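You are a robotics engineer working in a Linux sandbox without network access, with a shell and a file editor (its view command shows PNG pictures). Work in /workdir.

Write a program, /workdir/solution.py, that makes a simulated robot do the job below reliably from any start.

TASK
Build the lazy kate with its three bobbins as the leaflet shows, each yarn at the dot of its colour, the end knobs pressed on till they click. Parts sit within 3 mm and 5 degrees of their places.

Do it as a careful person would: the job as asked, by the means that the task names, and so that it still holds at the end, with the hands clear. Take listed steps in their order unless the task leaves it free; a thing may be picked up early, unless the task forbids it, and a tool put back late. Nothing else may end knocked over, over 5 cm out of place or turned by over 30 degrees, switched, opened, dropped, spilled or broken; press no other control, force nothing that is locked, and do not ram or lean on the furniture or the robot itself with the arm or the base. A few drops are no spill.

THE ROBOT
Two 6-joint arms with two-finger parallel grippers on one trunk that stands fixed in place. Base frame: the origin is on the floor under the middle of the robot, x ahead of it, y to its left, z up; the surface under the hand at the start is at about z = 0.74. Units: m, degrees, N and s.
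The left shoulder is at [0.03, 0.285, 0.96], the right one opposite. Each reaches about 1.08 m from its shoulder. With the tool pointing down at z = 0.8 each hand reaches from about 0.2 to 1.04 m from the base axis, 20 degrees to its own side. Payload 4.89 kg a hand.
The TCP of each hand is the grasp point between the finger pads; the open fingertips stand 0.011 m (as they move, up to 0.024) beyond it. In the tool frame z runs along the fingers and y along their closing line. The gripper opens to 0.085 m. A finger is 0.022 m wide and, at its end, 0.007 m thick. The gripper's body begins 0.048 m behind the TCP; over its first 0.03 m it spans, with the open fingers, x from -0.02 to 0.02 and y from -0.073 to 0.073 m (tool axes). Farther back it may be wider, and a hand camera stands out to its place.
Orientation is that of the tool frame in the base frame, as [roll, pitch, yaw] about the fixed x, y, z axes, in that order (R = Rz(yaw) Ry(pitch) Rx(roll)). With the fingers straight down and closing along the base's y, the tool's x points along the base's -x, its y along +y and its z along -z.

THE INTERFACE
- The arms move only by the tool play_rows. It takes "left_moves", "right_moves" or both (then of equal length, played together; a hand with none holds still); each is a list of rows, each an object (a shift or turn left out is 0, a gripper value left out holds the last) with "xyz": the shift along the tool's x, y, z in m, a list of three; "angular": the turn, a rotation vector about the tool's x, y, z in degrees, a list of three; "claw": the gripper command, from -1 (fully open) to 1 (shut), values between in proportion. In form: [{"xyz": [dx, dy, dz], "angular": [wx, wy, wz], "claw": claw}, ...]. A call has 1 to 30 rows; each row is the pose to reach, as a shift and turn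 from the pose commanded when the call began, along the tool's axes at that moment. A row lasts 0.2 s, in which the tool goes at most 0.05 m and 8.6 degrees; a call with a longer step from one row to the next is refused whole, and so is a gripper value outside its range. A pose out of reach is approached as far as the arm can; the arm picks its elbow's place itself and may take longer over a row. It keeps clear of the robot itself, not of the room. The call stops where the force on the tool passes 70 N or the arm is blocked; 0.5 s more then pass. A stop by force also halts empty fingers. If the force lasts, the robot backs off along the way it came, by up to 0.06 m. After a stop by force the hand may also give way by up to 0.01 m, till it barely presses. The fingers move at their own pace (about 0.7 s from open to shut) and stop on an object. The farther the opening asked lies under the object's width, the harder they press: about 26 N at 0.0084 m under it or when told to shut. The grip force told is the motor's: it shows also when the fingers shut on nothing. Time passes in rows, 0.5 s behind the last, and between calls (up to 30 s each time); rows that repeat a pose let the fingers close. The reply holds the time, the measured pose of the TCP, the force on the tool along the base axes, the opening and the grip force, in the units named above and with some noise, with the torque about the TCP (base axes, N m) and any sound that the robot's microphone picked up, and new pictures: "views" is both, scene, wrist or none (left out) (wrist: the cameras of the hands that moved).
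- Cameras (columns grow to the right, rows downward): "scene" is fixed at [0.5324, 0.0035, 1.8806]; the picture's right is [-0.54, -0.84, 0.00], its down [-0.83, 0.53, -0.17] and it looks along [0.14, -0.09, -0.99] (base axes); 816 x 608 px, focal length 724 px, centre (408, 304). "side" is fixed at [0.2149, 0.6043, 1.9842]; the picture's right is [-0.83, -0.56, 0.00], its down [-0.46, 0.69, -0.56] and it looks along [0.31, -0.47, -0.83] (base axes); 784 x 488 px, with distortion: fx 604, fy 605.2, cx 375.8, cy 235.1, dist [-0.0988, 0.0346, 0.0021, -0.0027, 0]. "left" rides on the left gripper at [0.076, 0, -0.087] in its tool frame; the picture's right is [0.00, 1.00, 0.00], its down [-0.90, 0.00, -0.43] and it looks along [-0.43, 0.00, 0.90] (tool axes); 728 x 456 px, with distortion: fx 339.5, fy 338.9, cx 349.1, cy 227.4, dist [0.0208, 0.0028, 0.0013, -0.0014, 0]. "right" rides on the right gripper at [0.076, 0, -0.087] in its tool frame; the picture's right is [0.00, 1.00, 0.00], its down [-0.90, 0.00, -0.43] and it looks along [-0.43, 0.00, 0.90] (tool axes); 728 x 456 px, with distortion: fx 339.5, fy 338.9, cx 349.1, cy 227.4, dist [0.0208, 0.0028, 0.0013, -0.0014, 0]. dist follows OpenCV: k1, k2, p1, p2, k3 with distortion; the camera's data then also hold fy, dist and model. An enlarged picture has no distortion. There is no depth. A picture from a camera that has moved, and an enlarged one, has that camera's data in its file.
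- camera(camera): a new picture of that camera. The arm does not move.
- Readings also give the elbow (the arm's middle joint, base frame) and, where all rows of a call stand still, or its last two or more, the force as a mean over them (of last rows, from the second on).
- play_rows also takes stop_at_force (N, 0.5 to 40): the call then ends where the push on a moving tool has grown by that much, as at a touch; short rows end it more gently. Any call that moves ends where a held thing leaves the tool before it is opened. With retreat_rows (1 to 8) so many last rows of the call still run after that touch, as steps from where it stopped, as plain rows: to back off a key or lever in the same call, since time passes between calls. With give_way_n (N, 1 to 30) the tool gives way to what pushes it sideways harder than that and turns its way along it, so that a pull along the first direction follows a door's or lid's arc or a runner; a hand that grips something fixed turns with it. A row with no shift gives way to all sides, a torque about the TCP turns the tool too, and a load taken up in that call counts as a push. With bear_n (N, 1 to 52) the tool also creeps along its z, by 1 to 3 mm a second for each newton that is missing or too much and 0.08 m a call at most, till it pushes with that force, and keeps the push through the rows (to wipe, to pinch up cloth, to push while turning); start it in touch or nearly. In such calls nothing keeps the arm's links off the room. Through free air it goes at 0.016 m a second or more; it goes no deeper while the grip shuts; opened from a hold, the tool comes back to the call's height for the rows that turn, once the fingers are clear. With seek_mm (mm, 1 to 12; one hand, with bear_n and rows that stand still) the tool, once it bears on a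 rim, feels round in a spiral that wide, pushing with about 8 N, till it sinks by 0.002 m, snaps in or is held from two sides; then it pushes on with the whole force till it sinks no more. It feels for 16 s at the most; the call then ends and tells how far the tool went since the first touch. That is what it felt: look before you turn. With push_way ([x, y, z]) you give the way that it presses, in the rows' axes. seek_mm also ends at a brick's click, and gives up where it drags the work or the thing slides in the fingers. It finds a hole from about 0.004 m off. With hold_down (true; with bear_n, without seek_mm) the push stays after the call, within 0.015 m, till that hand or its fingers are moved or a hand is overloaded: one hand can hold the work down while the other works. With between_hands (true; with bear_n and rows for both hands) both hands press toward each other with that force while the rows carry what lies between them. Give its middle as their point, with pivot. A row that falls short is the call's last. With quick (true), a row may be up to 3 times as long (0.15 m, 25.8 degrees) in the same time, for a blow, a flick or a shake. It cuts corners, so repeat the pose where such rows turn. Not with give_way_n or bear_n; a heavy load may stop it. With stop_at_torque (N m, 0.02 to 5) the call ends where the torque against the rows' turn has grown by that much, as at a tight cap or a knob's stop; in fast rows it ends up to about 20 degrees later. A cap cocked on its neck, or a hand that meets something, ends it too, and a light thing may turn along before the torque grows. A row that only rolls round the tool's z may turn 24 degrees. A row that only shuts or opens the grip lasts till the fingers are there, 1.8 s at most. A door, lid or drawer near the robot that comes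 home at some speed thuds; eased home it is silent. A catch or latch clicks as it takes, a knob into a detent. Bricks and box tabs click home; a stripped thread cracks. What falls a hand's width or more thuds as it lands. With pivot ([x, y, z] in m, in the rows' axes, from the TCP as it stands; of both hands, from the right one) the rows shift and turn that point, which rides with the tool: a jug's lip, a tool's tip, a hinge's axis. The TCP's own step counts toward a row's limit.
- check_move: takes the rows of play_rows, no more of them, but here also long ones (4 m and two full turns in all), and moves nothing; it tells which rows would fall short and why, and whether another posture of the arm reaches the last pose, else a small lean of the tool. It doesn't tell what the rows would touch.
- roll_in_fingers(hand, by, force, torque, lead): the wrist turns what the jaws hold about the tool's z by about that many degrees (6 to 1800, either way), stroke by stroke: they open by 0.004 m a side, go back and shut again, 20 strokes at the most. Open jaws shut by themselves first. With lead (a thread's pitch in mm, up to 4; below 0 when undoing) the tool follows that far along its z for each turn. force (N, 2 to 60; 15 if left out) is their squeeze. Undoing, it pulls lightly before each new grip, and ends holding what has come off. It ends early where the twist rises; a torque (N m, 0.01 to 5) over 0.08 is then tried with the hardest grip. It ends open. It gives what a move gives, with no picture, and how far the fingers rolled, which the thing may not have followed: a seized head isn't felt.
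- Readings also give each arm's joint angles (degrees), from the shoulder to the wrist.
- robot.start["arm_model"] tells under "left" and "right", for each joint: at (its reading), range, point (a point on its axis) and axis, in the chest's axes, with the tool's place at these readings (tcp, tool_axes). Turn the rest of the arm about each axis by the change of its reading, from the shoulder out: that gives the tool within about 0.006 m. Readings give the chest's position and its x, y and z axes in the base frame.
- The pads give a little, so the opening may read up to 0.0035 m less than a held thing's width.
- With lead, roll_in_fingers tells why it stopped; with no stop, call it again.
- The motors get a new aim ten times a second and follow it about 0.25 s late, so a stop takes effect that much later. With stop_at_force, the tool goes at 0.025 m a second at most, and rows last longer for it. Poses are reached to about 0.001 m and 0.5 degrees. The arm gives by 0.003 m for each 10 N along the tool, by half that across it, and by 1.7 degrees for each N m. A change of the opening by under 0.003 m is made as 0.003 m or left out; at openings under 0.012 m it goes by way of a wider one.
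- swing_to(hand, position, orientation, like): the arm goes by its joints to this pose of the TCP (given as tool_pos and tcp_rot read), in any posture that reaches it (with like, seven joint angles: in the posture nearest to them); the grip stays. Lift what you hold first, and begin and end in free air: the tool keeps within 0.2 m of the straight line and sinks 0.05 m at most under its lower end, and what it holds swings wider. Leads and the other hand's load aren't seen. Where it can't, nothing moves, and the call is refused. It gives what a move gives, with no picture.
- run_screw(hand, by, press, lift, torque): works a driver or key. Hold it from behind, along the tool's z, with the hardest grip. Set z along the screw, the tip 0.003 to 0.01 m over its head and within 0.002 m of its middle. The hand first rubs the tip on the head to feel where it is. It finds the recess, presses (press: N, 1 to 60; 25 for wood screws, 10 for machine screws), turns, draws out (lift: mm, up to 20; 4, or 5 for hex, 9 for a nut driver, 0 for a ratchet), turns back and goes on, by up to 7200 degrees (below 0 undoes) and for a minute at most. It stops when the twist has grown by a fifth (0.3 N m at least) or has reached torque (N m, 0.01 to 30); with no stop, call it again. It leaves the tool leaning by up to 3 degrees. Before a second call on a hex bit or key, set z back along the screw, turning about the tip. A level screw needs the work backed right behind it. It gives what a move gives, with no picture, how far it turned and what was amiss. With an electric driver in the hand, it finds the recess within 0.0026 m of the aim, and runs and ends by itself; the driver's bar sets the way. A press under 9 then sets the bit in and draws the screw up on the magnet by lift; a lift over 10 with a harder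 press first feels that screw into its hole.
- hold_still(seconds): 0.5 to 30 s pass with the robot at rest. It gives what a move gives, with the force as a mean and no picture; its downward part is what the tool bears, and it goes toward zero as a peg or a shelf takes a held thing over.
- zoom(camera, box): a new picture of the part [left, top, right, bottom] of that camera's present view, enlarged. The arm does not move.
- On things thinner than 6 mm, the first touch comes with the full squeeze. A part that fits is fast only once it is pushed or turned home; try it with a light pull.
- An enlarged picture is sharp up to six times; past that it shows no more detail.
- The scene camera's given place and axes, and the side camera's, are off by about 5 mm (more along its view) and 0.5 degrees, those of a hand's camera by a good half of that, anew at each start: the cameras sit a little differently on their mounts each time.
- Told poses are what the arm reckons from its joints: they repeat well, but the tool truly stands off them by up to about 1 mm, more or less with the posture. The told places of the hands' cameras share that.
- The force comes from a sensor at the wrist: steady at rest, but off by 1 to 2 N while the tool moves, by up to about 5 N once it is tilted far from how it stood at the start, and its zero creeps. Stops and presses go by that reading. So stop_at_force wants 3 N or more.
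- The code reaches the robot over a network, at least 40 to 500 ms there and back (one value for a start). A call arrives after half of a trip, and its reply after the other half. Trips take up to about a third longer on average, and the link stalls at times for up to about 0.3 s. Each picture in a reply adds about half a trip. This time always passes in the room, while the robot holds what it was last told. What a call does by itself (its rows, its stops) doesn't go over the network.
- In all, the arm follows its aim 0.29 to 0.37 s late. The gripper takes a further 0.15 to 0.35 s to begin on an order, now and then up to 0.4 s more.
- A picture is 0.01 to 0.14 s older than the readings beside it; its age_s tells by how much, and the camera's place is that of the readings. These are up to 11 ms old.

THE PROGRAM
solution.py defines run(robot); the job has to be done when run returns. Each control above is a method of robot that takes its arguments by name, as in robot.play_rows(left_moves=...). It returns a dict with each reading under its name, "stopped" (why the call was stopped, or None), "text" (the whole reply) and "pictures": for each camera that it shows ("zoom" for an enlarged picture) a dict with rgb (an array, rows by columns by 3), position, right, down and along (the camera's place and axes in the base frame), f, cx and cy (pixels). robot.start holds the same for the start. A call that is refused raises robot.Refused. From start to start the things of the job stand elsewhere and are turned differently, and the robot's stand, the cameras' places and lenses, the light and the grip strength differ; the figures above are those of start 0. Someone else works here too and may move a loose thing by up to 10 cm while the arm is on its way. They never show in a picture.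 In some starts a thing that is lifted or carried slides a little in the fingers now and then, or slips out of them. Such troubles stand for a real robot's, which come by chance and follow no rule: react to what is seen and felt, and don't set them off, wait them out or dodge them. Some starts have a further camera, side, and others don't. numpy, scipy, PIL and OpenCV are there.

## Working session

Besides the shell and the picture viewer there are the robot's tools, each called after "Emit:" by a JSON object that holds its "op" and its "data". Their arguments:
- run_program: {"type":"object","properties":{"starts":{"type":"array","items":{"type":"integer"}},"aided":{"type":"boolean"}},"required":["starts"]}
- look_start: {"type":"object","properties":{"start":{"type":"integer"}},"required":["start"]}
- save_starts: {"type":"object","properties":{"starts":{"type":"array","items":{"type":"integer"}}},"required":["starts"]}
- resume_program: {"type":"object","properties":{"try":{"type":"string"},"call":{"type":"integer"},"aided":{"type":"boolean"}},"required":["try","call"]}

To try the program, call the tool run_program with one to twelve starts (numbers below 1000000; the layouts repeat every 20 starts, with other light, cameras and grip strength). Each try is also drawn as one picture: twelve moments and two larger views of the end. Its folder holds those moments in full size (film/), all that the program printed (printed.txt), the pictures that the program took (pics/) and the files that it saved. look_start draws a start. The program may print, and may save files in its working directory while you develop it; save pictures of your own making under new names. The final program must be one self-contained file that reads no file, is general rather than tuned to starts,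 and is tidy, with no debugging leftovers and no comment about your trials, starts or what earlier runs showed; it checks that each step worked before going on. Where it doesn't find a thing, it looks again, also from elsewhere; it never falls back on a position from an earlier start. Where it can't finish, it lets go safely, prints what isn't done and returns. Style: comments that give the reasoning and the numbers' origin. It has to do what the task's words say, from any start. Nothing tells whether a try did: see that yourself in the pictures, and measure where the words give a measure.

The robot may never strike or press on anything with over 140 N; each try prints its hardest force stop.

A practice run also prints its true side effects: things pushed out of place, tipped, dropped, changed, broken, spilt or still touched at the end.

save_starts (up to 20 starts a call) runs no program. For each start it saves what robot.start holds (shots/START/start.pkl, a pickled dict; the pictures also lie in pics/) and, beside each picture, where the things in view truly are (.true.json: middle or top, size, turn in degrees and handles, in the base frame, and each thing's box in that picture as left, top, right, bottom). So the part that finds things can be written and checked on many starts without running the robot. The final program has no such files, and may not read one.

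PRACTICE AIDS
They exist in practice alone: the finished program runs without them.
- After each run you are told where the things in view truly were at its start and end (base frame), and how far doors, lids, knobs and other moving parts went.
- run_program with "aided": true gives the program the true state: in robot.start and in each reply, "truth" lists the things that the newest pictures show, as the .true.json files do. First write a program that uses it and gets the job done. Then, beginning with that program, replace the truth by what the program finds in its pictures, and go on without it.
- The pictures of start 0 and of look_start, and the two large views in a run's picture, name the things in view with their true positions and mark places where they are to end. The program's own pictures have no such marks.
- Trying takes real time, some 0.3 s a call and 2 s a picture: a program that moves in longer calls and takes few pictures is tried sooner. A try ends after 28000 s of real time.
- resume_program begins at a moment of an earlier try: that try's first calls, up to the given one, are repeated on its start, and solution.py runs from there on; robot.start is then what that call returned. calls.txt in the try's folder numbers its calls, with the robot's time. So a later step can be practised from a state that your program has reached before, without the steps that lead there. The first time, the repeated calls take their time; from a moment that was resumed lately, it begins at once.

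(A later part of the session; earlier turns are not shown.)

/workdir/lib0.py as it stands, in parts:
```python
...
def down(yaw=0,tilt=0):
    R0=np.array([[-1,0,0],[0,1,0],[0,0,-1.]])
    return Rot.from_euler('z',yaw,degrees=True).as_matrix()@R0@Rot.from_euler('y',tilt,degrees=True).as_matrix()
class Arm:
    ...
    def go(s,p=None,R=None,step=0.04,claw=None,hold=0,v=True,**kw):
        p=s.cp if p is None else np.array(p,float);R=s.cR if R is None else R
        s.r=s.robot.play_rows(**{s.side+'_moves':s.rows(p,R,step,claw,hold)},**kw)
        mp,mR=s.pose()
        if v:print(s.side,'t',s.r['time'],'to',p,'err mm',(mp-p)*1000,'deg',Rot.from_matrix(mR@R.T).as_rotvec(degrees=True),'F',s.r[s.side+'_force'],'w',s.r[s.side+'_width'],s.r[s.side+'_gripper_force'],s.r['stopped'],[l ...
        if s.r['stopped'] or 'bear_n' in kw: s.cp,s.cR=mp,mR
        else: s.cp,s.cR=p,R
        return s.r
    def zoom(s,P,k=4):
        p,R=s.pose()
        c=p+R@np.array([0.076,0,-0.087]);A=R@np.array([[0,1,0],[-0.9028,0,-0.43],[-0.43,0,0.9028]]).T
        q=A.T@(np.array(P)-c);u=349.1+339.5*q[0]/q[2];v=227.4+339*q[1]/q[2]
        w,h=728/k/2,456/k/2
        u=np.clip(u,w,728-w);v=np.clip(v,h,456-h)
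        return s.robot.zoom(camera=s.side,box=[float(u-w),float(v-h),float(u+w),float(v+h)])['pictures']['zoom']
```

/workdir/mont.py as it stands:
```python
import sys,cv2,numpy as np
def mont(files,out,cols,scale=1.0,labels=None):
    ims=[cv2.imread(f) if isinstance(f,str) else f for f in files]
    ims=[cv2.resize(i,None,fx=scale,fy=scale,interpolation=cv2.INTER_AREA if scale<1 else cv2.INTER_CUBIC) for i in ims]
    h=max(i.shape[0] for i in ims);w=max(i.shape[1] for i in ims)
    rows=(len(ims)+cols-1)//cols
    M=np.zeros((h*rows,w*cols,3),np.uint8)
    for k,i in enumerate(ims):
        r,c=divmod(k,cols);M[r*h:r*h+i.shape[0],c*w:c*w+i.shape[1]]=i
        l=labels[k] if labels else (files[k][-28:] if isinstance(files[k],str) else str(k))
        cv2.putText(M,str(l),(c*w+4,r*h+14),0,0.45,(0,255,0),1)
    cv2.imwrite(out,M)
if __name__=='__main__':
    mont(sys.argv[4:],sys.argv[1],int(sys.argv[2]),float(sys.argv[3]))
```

```bash
cd /workdir; cut -c1-170 runs/003_start0/printed.txt | head -36; ls runs/003_start0/pics/*.png | xargs -n1 basename | tr '\n' ' '; cd runs/003_start0/pics; F=$(ls *.png | grep -v ^000); python ../../../mont.py ../../../v/a.png 3 0.85 $(echo $F | cut -d' ' -f1-9); python ../../../mont.py ../../../v/b.png 3 0.85 $(echo $F | cut -d' ' -f10-18);python ../../../mont.py ../../../v/c.png 3 0.85 $(echo $F | cut -d' ' -f19-)
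```

```text
right t 1.4 to [ 0.6  -0.35  1.1 ] err mm [-0.2 -0.7  0.5] deg [ 0.0002 -0.2     0.1   ] F [-0.3, -0.4, -0.8] w 0.0852 0.0 None ["right joints allow a turn about the tool
left t 2.8 to [0.55 0.2  1.05] err mm [-0.5 -0.1 -0.3] deg [-0.1001  0.0999  0.1001] F [0.0, -0.3, -0.4] w 0.0852 0.1 None ["left joints allow a turn about the tool's z o
left t 4.6 to [0.56  0.243 0.93 ] err mm [ 0.1 -0.2  0.6] deg [-0.0906 -0.1    -0.0423] F [0.5, -0.2, -0.6] w 0.0852 0.1 None ["left joints allow a turn about the tool's 
{'position': array([0.4542, 0.2423, 0.9756]), 'right': array([ 0.0016,  1.    , -0.0014]), 'down': array([0.6351, 0.0001, 0.7724]), 'along': array([ 0.7724, -0.0021, -0.6
left t 7.6 to [0.56 0.35 0.93] err mm [-0.9 -0.1  0.6] deg [-0.2     0.0003 -0.2   ] F [-0.5, -0.8, -0.3] w 0.0852 0.0 None ["left joints allow a turn about the tool's z 
left t 10.2 to [0.62 0.35 0.84] err mm [ 0.2 -0.3  0.2] deg [ 0.0005  0.3    -0.2   ] F [0.3, 0.6, -1.0] w 0.0852 0.0 None ["left joints allow a turn about the tool's z o
left t 13.9 to [0.62 0.35 0.97] err mm [ 0.2 -0.8  0.8] deg [ 0.1    -0.1     0.0001] F [-0.4, 0.0, -0.7] w 0.0852 0.0 None ["left joints allow a turn about the tool's z 
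left t 15.6 to [0.74 0.37 0.95] err mm [ 0.2 -0.9  0.2] deg [ 0.1     0.1    -0.0001] F [0.3, -0.4, -0.1] w 0.0852 0.0 None ["left joints allow a turn about the tool's z 
left t 19.7 to [0.74 0.37 1.  ] err mm [ 1.  -0.4 -0.6] deg [ 0.1    -0.1     0.0001] F [0.1, -0.7, 0.0] w 0.0852 0.1 None ["left joints allow a turn about the tool's z o
left t 22.8 to [ 0.68  -0.033  1.   ] err mm [ 0.3 -0.6  0.1] deg [ 0.2    -0.1     0.0002] F [-0.4, -1.3, 0.0] w 0.0852 0.0 None ["left joints allow a turn about the too
left t 24.4 to [ 0.68  -0.033  0.88 ] err mm [-0.4 -0.7 -0.3] deg [ 0.1 -0.  -0. ] F [-0.3, 0.4, 0.6] w 0.0852 0.1 None ["left joints allow a turn about the tool's z of: 
left t 26.5 to [ 0.7   -0.033  0.92 ] err mm [-0.2 -0.5  0.2] deg [ 0.  -0.1 -0. ] F [-0.2, -0.6, 0.3] w 0.0852 0.1 None ["left joints allow a turn about the tool's z of:
left t 28.4 to [ 0.7005 -0.0325  0.92  ] err mm [0.1 0.  0.1] deg [ 0.1    -0.1     0.0001] F [0.0, -0.2, -0.2] w 0.0852 0.1 None ["left joints allow a turn about the too
left t 30.0 to [ 0.7005 -0.0325  0.92  ] err mm [0.1 0.  0.2] deg [ 0.1    -0.1     0.0001] F [-0.3, -0.3, -0.2] w 0.0852 0.2 None ["left joints allow a turn about the to
left t 31.1 to [ 0.7007 -0.0323  0.92  ] err mm [-0.1 -0.2  0.1] deg [ 0.1    -0.1     0.0001] F [-0.3, -0.3, 0.5] w 0.0852 0.0 None ["left joints allow a turn about the 
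left t 32.7 to [ 0.7007 -0.0323  0.92  ] err mm [-0.1 -0.2  0.1] deg [ 0.1    -0.1     0.0001] F [-0.1, -0.2, 0.1] w 0.0852 0.0 None ["left joints allow a turn about the 
left t 33.8 to [ 0.7005 -0.0325  0.92  ] err mm [0.1 0.  0.1] deg [ 0.1    -0.1     0.0001] F [0.2, -0.5, 0.0] w 0.0852 0.0 None ["left joints allow a turn about the tool
left t 35.4 to [ 0.7005 -0.0325  0.92  ] err mm [0.1 0.  0.2] deg [ 0.1    -0.1     0.0001] F [-0.3, -0.2, 0.0] w 0.0852 0.1 None ["left joints allow a turn about the too
left t 36.6 to [ 0.7015 -0.0315  0.92  ] err mm [ 0.2 -0.6 -0.1] deg [ 0.1    -0.1     0.0001] F [-0.2, -0.2, 0.3] w 0.0852 0.0 None ["left joints allow a turn about the 
left t 38.2 to [ 0.7015 -0.0315  0.92  ] err mm [ 0.2 -0.7  0. ] deg [ 0.1    -0.1     0.0001] F [-0.2, -0.1, 0.4] w 0.0852 0.1 None ["left joints allow a turn about the 
left t 39.3 to [ 0.7005 -0.0325  0.92  ] err mm [ 0.  -0.1  0. ] deg [ 0.1    -0.1     0.0001] F [-0.2, 0.1, -0.2] w 0.0852 0.0 None ["left joints allow a turn about the 
left t 40.9 to [ 0.7005 -0.0325  0.92  ] err mm [ 0.  -0.1  0. ] deg [ 0.1    -0.1     0.0001] F [0.1, -0.4, 0.0] w 0.0852 0.0 None ["left joints allow a turn about the t
left t 43.9 to [0.55 0.25 1.1 ] err mm [-0.2 -0.7 -0.2] deg [-0.1    -0.2    -0.0002] F [-0.2, 0.2, -0.3] w 0.0852 0.1 None ["left joints allow a turn about the tool's z 
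right t 46.0 to [ 0.66 -0.29  0.88] err mm [-0.6 -0.9 -0.3] deg [-0.1002  0.1999  0.1002] F [-1.2, -0.1, -0.2] w 0.0852 0.1 None ["right joints allow a turn about the too
right t 49.9 to [ 0.56 -0.29  0.82] err mm [ 0.  -0.2  0.4] deg [-0.0821  0.0999  0.0427] F [0.9, 1.5, -1.3] w 0.0852 0.0 None ["right joints allow a turn about the tool'
right t 53.9 to [ 0.6 -0.2  1.1] err mm [-0.9 -0.3  0.9] deg [-0.2001 -0.0998 -0.1002] F [-0.3, 0.0, -0.3] w 0.0852 0.1 None ["right joints allow a turn about the tool's 
right t 55.6 to [ 0.6 -0.1  1. ] err mm [-0.3  0.2  0.2] deg [-0.3001 -0.0997 -0.1003] F [-0.7, -0.4, -0.4] w 0.0852 0.1 None ["right joints allow a turn about the tool's
left t 59.1 to [0.6  0.22 1.1 ] err mm [ 0.3 -0.5 -0.2] deg [-0.1002 -0.1878 -0.0314] F [0.2, -0.7, -0.2] w 0.0852 0.1 None ["left joints allow a turn about the tool's z 
left t 61.4 to [0.6  0.2  1.02] err mm [0.4 0.  0.1] deg [-0.     -0.0877  0.1798] F [0.7, -1.6, -1.4] w 0.0852 0.1 None ["left joints allow a turn about the tool's z of:
right t 63.8 to [ 0.6 -0.1  1. ] err mm [-0.2 -0.2  0.4] deg [-0.1001 -0.0999 -0.1001] F [-0.7, 0.2, -0.4] w 0.0591 0.0 None ["right joints allow a turn about the tool's 
right t 66.3 to [ 0.6 -0.1  1. ] err mm [-0.2 -0.2  0.4] deg [-0.1001 -0.0999 -0.1001] F [-0.7, -0.1, -0.4] w 0.03 0.1 None ["right joints allow a turn about the tool's z
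right t 69.1 to [ 0.6 -0.1  1. ] err mm [-0.2 -0.2  0.4] deg [-0.1001 -0.0999 -0.1001] F [-0.7, 0.1, -0.4] w 0.0084 0.1 None ["right joints allow a turn about the tool's 
right t 71.7 to [ 0.6 -0.1  1. ] err mm [-0.2 -0.2  0.4] deg [-0.1001 -0.0999 -0.1001] F [-0.7, -0.1, -0.3] w 0.0 18.3 None ["right joints allow a turn about the tool's z
right t 75.8 to [ 0.6 -0.1  1. ] err mm [-0.1 -0.1 -0.5] deg [ 0.1    -0.0002 -0.2   ] F [-0.9, 0.1, -0.2] w 0.0 18.7 None ["right joints allow a turn about the tool's z 
right t 78.9 to [ 0.6 -0.1  1. ] err mm [-0.1 -0.1 -0.4] deg [ 0.1    -0.0003 -0.3   ] F [-1.1, 0.1, -0.3] w 0.0852 0.1 None ["right joints allow a turn about the tool's 
time: 78.9
000_left.png 000_right.png 000_scene.png 000_side.png 003_left.png 004_zoom.png 006_zoom.png 008_left.png 010_zoom.png 011_zoom.png 012_zoom.png 014_left.png 016_zoom.png 017_zoom.png 018_zoom.png 022_left.png 023_zoom.png 024_left.png 025_zoom.png 040_right.png 042_zoom.png 043_zoom.png 044_zoom.png 045_right.png 046_zoom.png 047_zoom.png 053_left.png 055_zoom.png 058_zoom.png 060_zoom.png 063_zoom.png 066_zoom.png 068_zoom.png 
```

View /workdir/v/a.png

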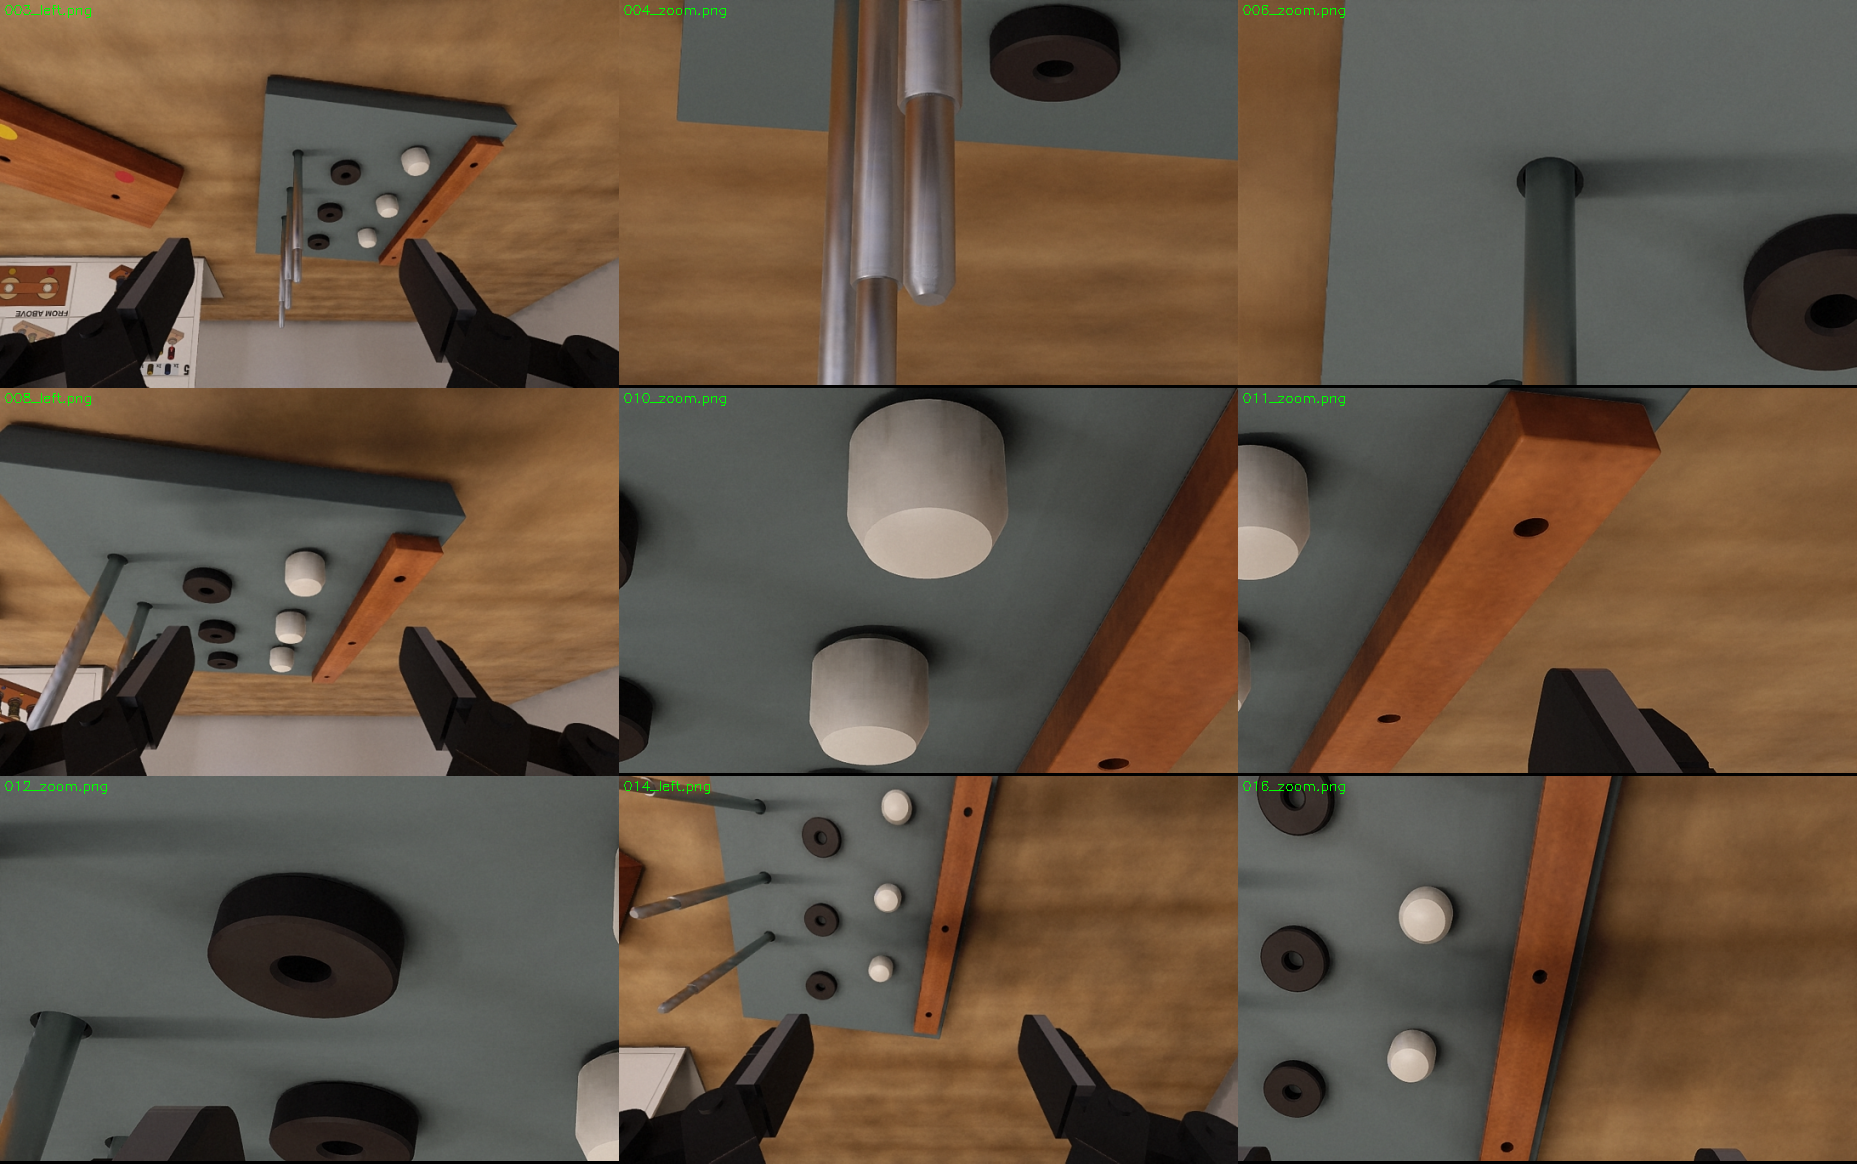

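View /workdir/v/b.png

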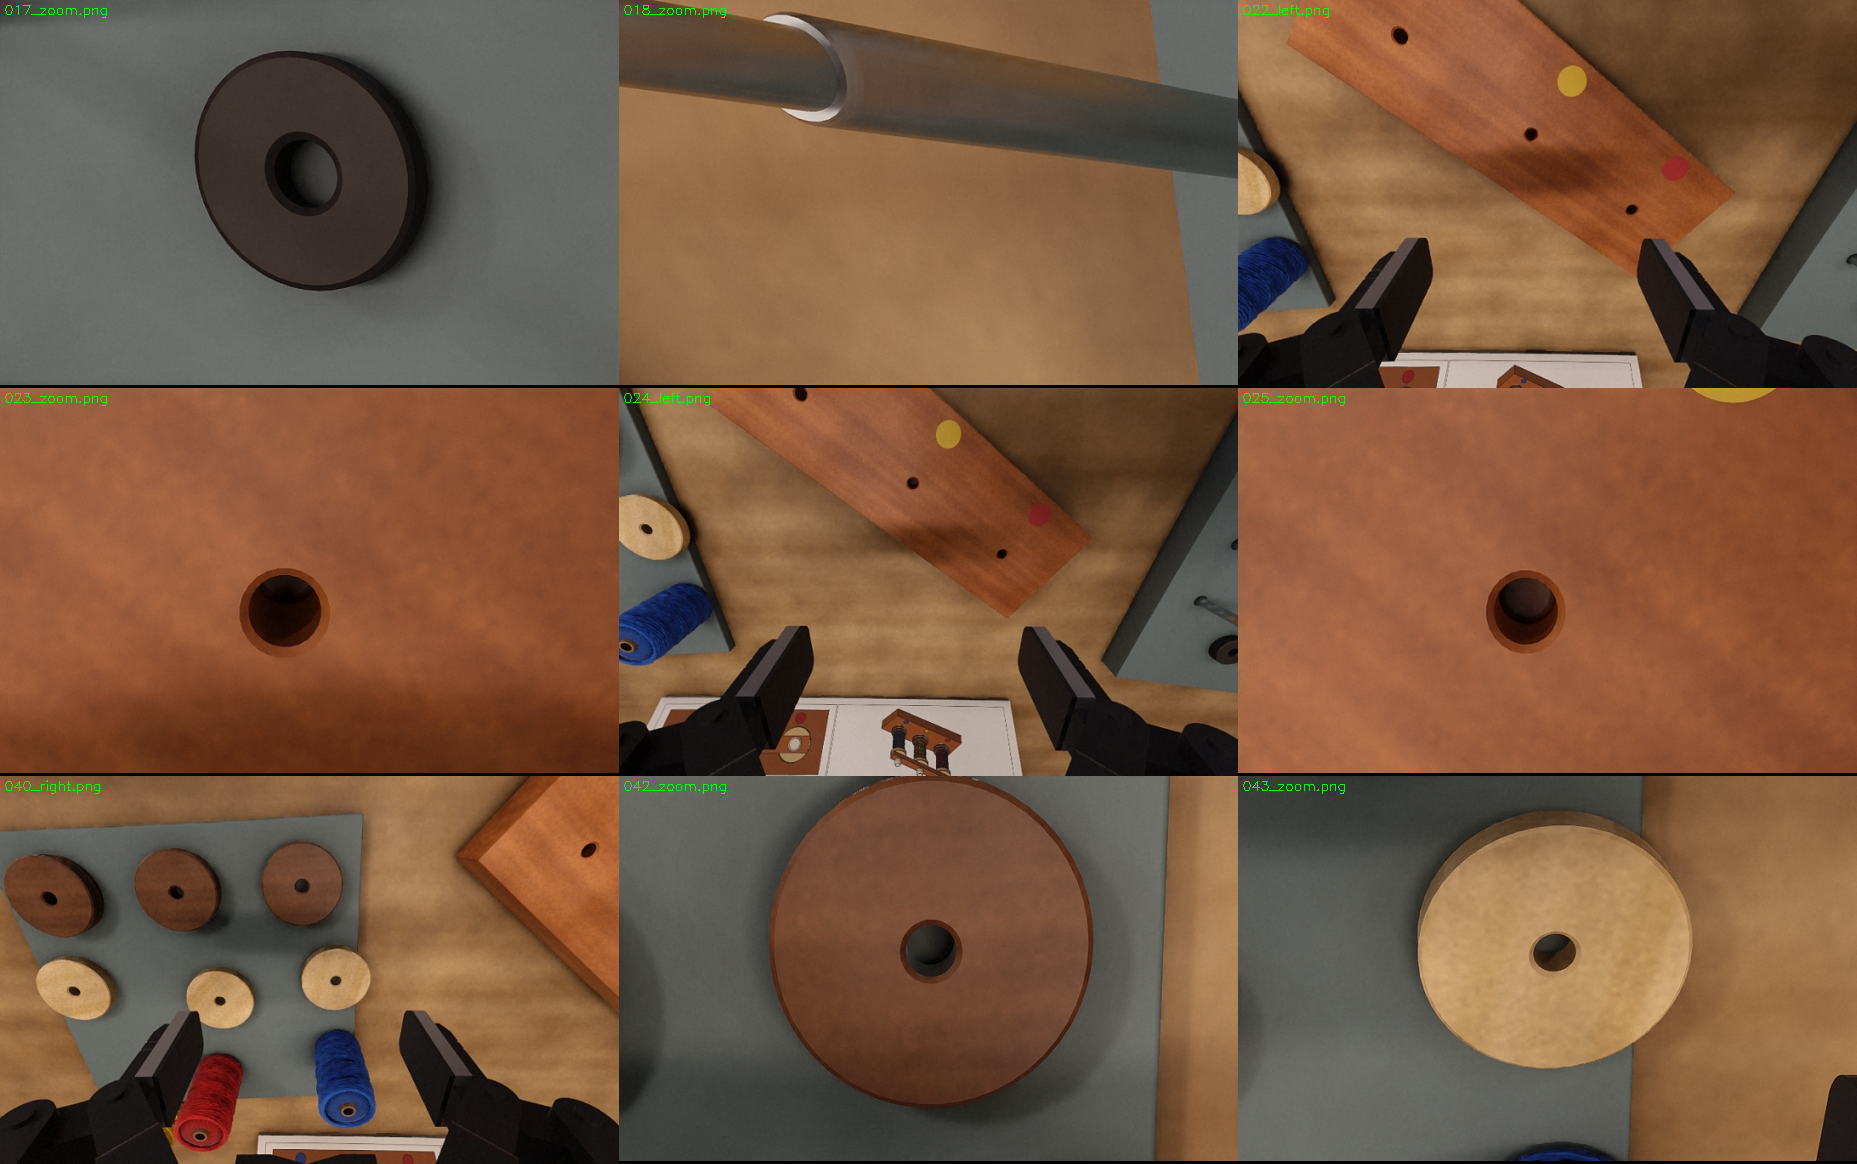

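View /workdir/v/c.png

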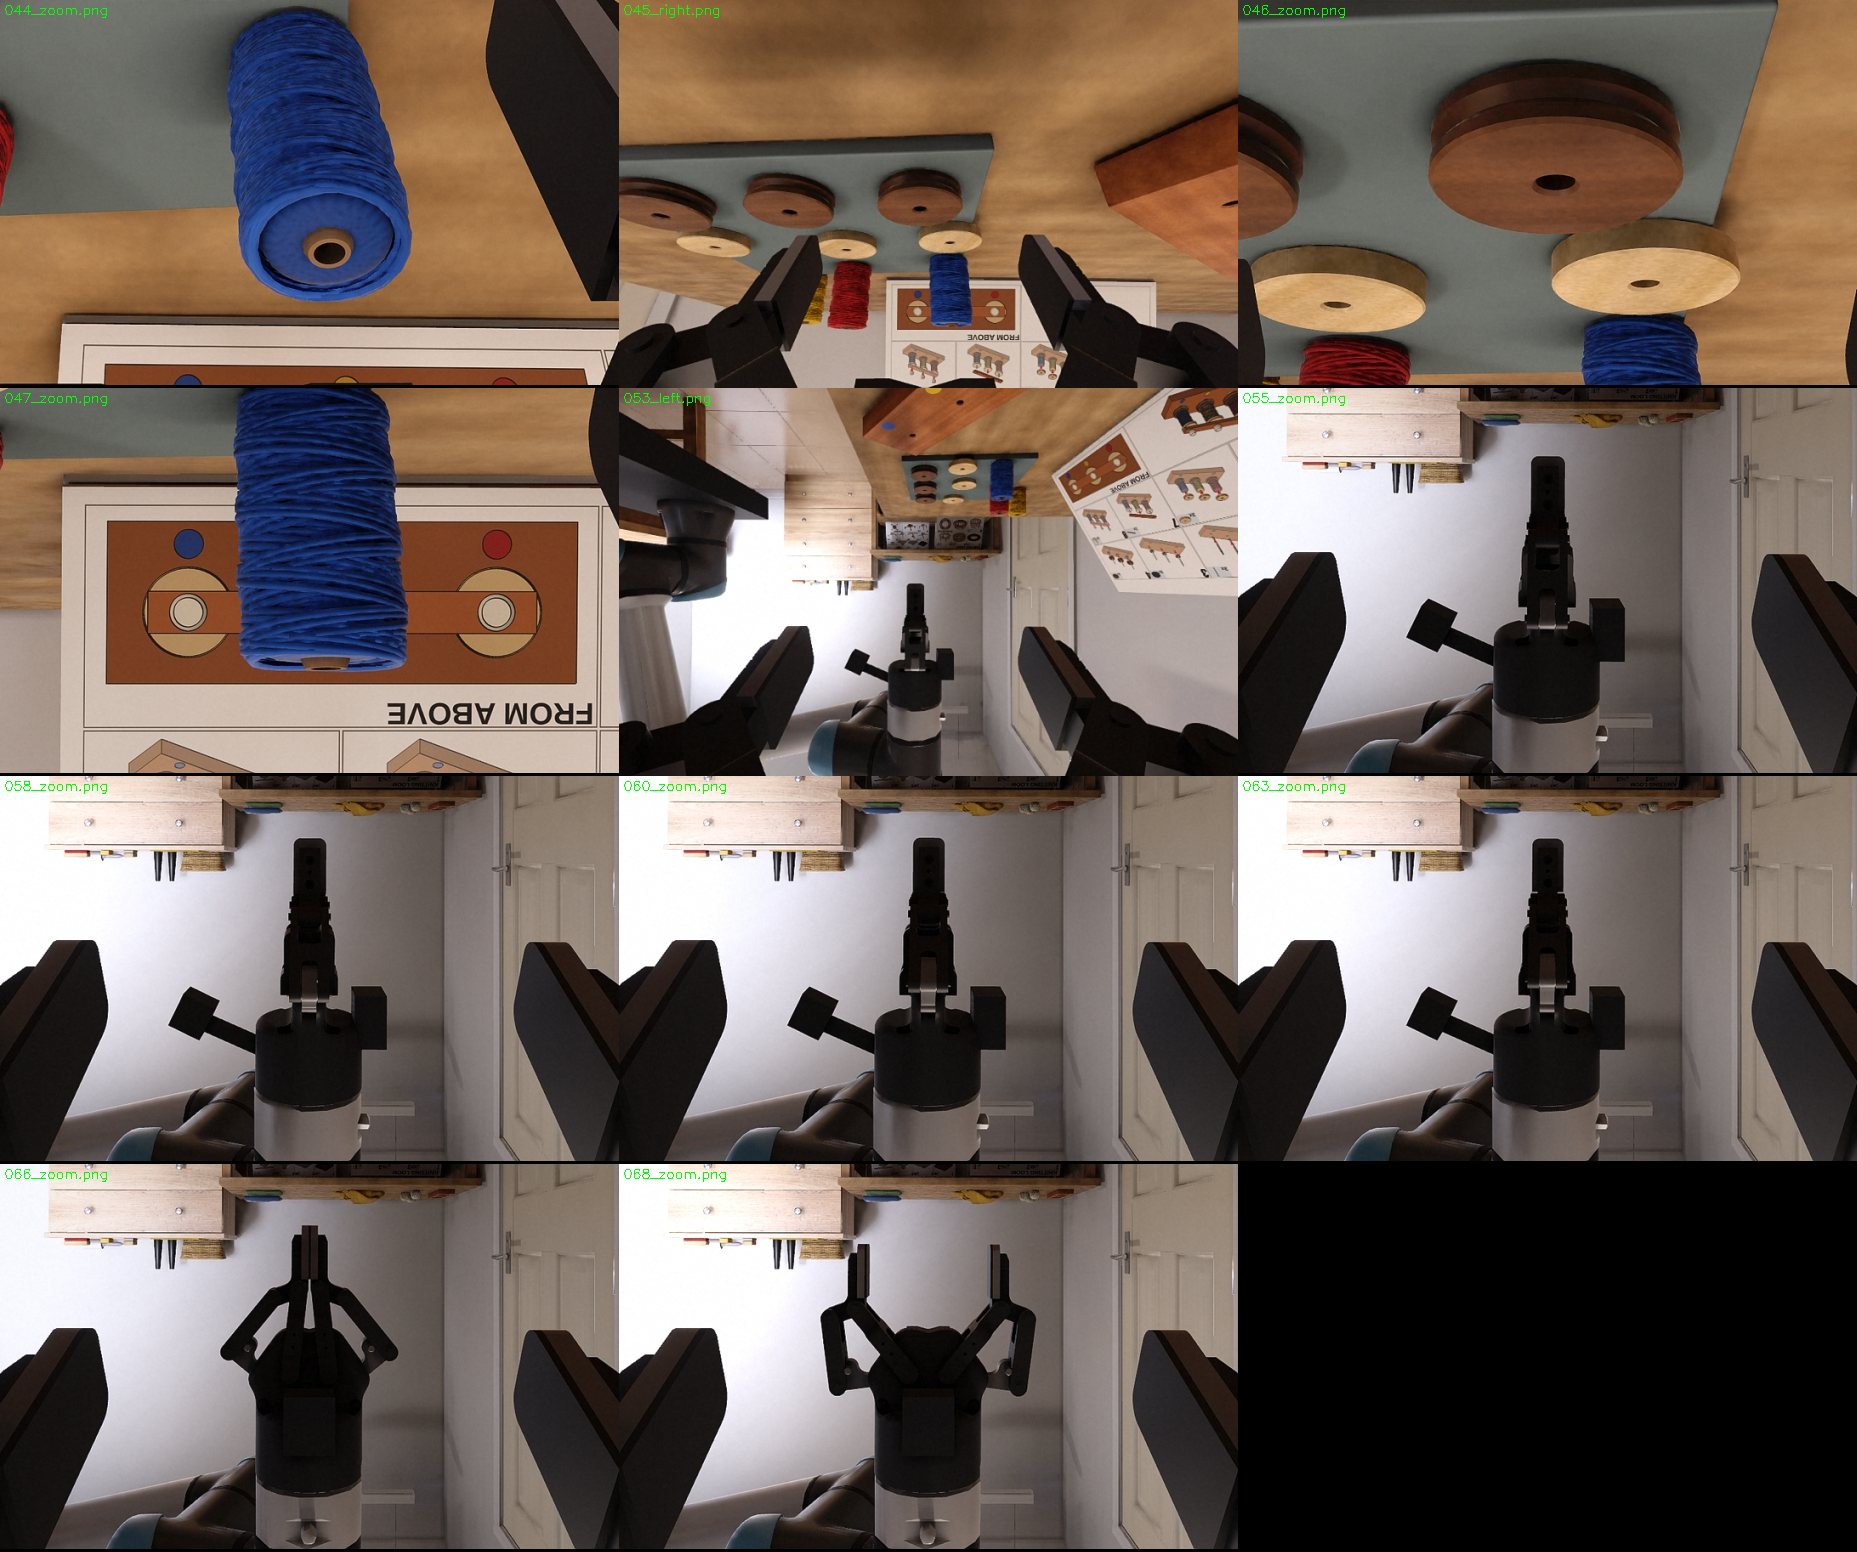

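```bash
cd /workdir; cat > dv.py <<'E'
import numpy as np, cv2, json, pickle
from scipy.spatial.transform import Rotation as Rot
np.set_printoptions(precision=4,suppress=True,linewidth=200)
def loadpic(f):
    d=json.load(open(f.replace('.png','.json')));d['rgb']=cv2.imread(f)[:,:,::-1].copy();return d
class V:
    def __init__(s,d):
        s.rgb=d['rgb'];s.C=np.array(d['position'],float);s.A=np.array([d['right'],d['down'],d['along']],float).T
        s.f=np.array([d['f'],d.get('fy',d['f'])]);s.c=np.array([d['cx'],d['cy']]);s.dist=d.get('dist')
    def proj(s,P):
        q=(np.asarray(P)-s.C)@s.A;x=q[...,0]/q[...,2];y=q[...,1]/q[...,2]
        if s.dist is not None:
            k1,k2,p1,p2,k3=s.dist;r=x*x+y*y;g=1+r*(k1+r*(k2+r*k3))
            x,y=x*g+2*p1*x*y+p2*(r+2*x*x),y*g+p1*(r+2*y*y)+2*p2*x*y
        return np.stack([x,y],-1)*s.f+s.c
    def plane(s,uv,z):
        d=s.A@np.r_[(np.array(uv)-s.c)/s.f,1];return s.C+d*(z-s.C[2])/d[2]
    def ortho(s,c,half,res,ex=(1,0,0),ey=(0,1,0)):
        g=np.arange(-half,half+1e-9,res);X,Y=np.meshgrid(g,g)
        uv=s.proj(np.array(c)+X[...,None]*np.array(ex)+Y[...,None]*np.array(ey)).astype(np.float32)
        return cv2.remap(s.rgb,uv[...,0],uv[...,1],cv2.INTER_CUBIC)
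E
cat runs/003_start0/pics/{004,017,025}_zoom.json; python - <<'E'
from dv import *
from mont import mont
D='runs/003_start0/pics/'
def rad(f,c,half,res=0.00005):
    v=V(loadpic(D+f));o=v.ortho(c,half,res)
    return o[:,:,::-1].copy()
def grid(o,half,res,step=0.001):
    n=o.shape[0]
    for k in np.arange(-half,half+1e-9,step):
        i=int(round((k+half)/res));big=abs(round(k/step))%5==0
        cv2.line(o,(i,n//2-(8 if big else 3)),(i,n//2+(8 if big else 3)),(0,255,0),1);cv2.line(o,(n//2-(8 if big else 3),i),(n//2+(8 if big else 3),i),(0,255,0),1)
    return o
ims=[]
for f,uv,z,half in (('017_zoom.png',(357,204),0.777,0.018),('025_zoom.png',(338,262),0.772,0.008),('042_zoom.png',(367,206),0.766,0.030),('043_zoom.png',(372,207),0.762,0.030),('044_zoom.png',(386,295),0.822,0.024),('016_zoom.png',(220,168),0.790,0.016),('016_zoom.png',(355,235),0.780,0.016)):
    v=V(loadpic(D+f));c=v.plane(uv,z);print(f,c)
    res=half/230
    ims.append(grid(rad(f,c,half,res),half,res))
# rod tip side
v=V(loadpic(D+'004_zoom.png'));
d=v.A@np.r_[(np.array((366,352))-v.c)/v.f,1];c=v.C+d*(0.648-v.C[0])/d[0];print(c)
ims.append(grid(v.ortho(c-[0,0,0.012],0.018,0.018/230,(0,1,0),(0,0,-1))[:,:,::-1].copy(),0.018,0.018/230))
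mont(ims,'v/a.png',4)
v=V(loadpic(D+'024_left.png'))
H=[v.plane(u,0.772) for u in((213,7),(345,112),(450,195))];Dd=[v.plane(u,0.772) for u in((387,54),(494,148))]
print(H,Dd,np.linalg.norm(H[0]-H[1]),np.linalg.norm(H[2]-H[1]),np.linalg.norm(H[1]-Dd[0]),np.linalg.norm(H[2]-Dd[1]))
E
```

```text
{"position": [0.4542, 0.2423, 0.9756], "right": [0.0016, 1.0, -0.0014], "down": [0.6351, 0.0001, 0.7724], "along": [0.7724, -0.0021, -0.6351], "f": 2034.0, "cx": 360.2, "cy": -278.1, "age_s": 0.034}{"position": [0.6636, 0.3687, 1.0366], "right": [-0.0, 1.0, 0.0002], "down": [0.9022, -0.0001, 0.4312], "along": [0.4312, 0.0002, -0.9022], "f": 2027.5, "cx": 1022.1, "cy": 1129.7, "age_s": 0.047}{"position": [0.6233, -0.034, 1.0056], "right": [0.0005, 1.0, -0.0001], "down": [0.9023, -0.0005, 0.4312], "along": [0.4311, -0.0003, -0.9023], "f": 2029.6, "cx": 359.0, "cy": 950.1, "age_s": 0.027}017_zoom.png [0.6682 0.2913 0.777 ]
025_zoom.png [ 0.6512 -0.0363  0.772 ]
042_zoom.png [ 0.6166 -0.2878  0.766 ]
043_zoom.png [ 0.6902 -0.2604  0.762 ]
044_zoom.png [ 0.7631 -0.2546  0.822 ]
016_zoom.png [0.7153 0.3446 0.79  ]
016_zoom.png [0.7436 0.3957 0.78  ]
[0.648  0.2425 0.8964]
[array([ 0.5926, -0.1136,  0.772 ]), array([ 0.651, -0.037,  0.772]), array([0.7089, 0.0393, 0.772 ])] [array([ 0.6171, -0.011 ,  0.772 ]), array([0.6747, 0.0651, 0.772 ])] 0.09632152409595791 0.09580408801514229 0.04275272899699024 0.04290250407477821
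```

View /workdir/v/a.png

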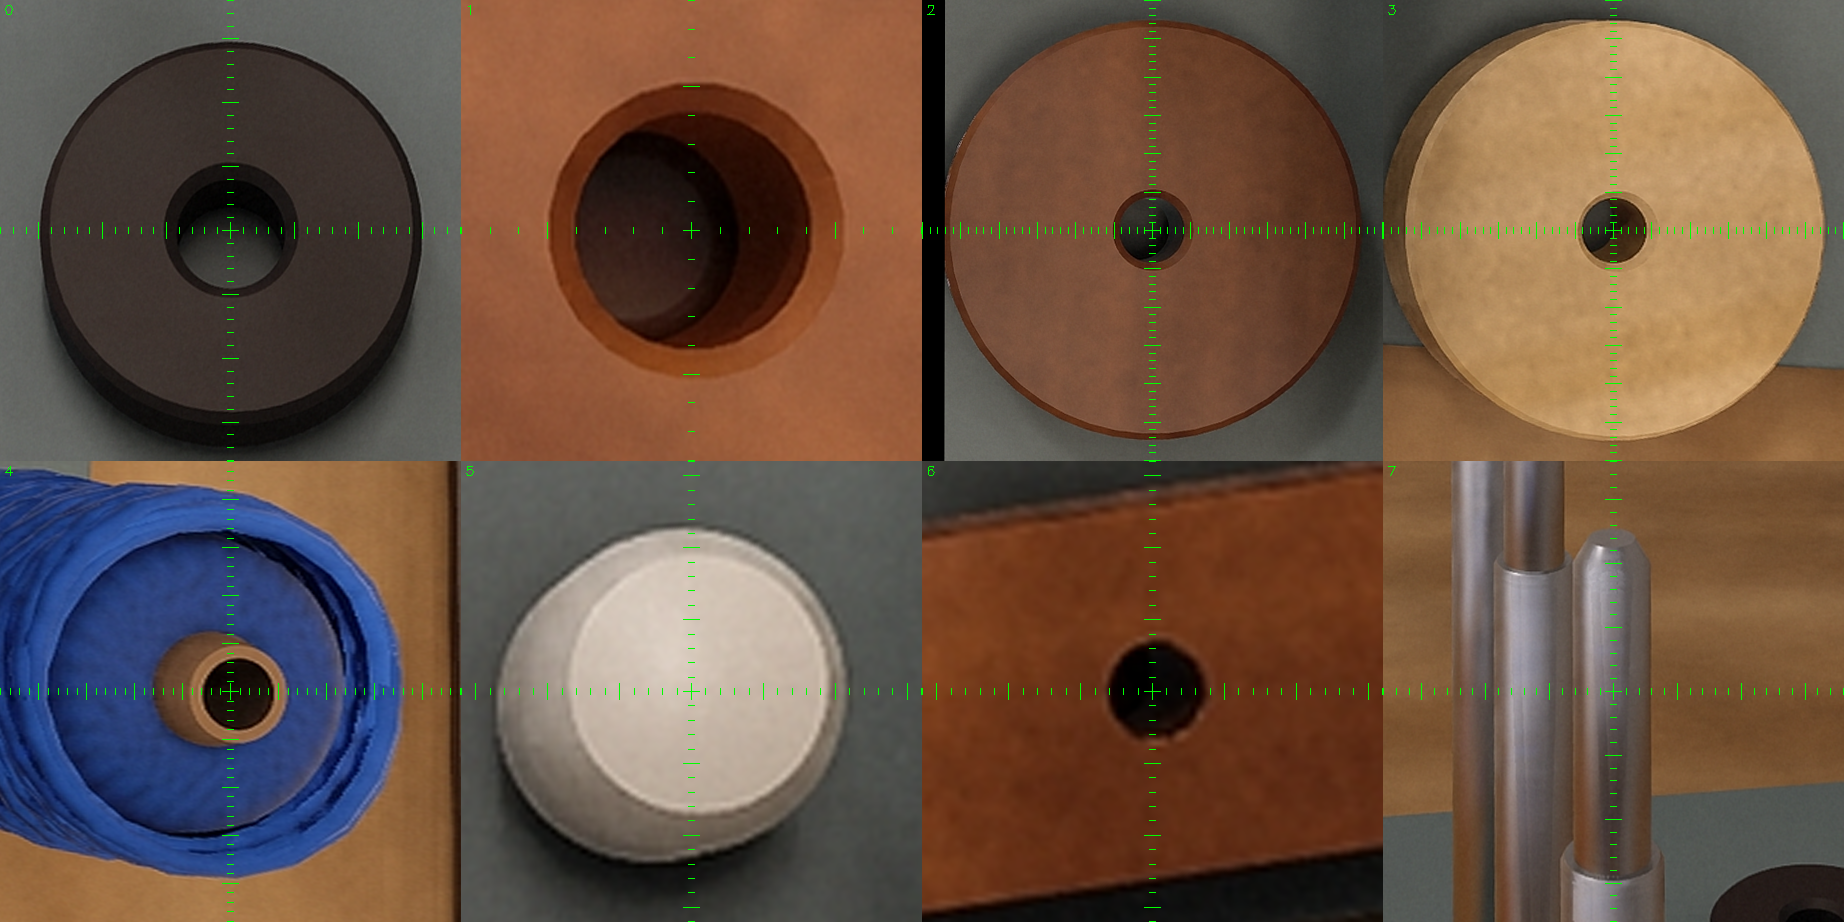

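```bash
cd /workdir; cp lib0.py solution.py; cat >> solution.py <<'E'
def scene_zoom(robot,P,k):
    d=robot.start['pictures']['scene'];q=np.array([d['right'],d['down'],d['along']])@(np.array(P)-d['position'])
    u,v=d['cx']+d['f']*q[0]/q[2],d['cy']+d['f']*q[1]/q[2];w,h=408/k,304/k
    u=np.clip(u,w,816-w);v=np.clip(v,h,608-h)
    return robot.zoom(camera='scene',box=[float(u-w),float(v-h),float(u+w),float(v+h)])
def run(robot):
    L,R=Arm(robot,'left'),Arm(robot,'right')
    b=np.array([t for t in robot.start['truth'] if 'base' in t['name']][0]['centre']);b[2]=0.772
    R.go([0.33,-0.55,1.12],down(0),v=0);L.go([0.33,0.55,1.12],down(0),v=0)
    robot.camera(camera='scene')
    k=1.25/robot.start['pictures']['scene']['f']*(robot.start['pictures']['scene']['position'][2]-0.74)*1000
    for y in (0.28,0,-0.33): scene_zoom(robot,[0.72,y,0.76],k)
    for A,s in((L,1),(R,-1)):
        A.go([b[0]-0.05,b[1]+s*0.1,1.08],down(0),v=0)
        for yaw,tilt,dist,off in((0,0,0.36,17),(-70,0,0.3,17),(0,20,0.3,10),(70,0,0.3,17),(0,-20,0.3,22),(0,0,0.27,25)):
            Rm=down(yaw,tilt);ray=np.array([-np.sin(np.radians(off)),0,np.cos(np.radians(off))])
            A.go(b-Rm@(ray*dist+[0.076,0,-0.087]),Rm,views='wrist',v=0,hold=1)
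        A.zoom(b,2)
        A.go([0.66,s*0.3,1.08],down(0),v=0,views='wrist')
        A.go([0.33,s*0.55,1.12],down(0),v=0)
E
```

```text
(no output)
```

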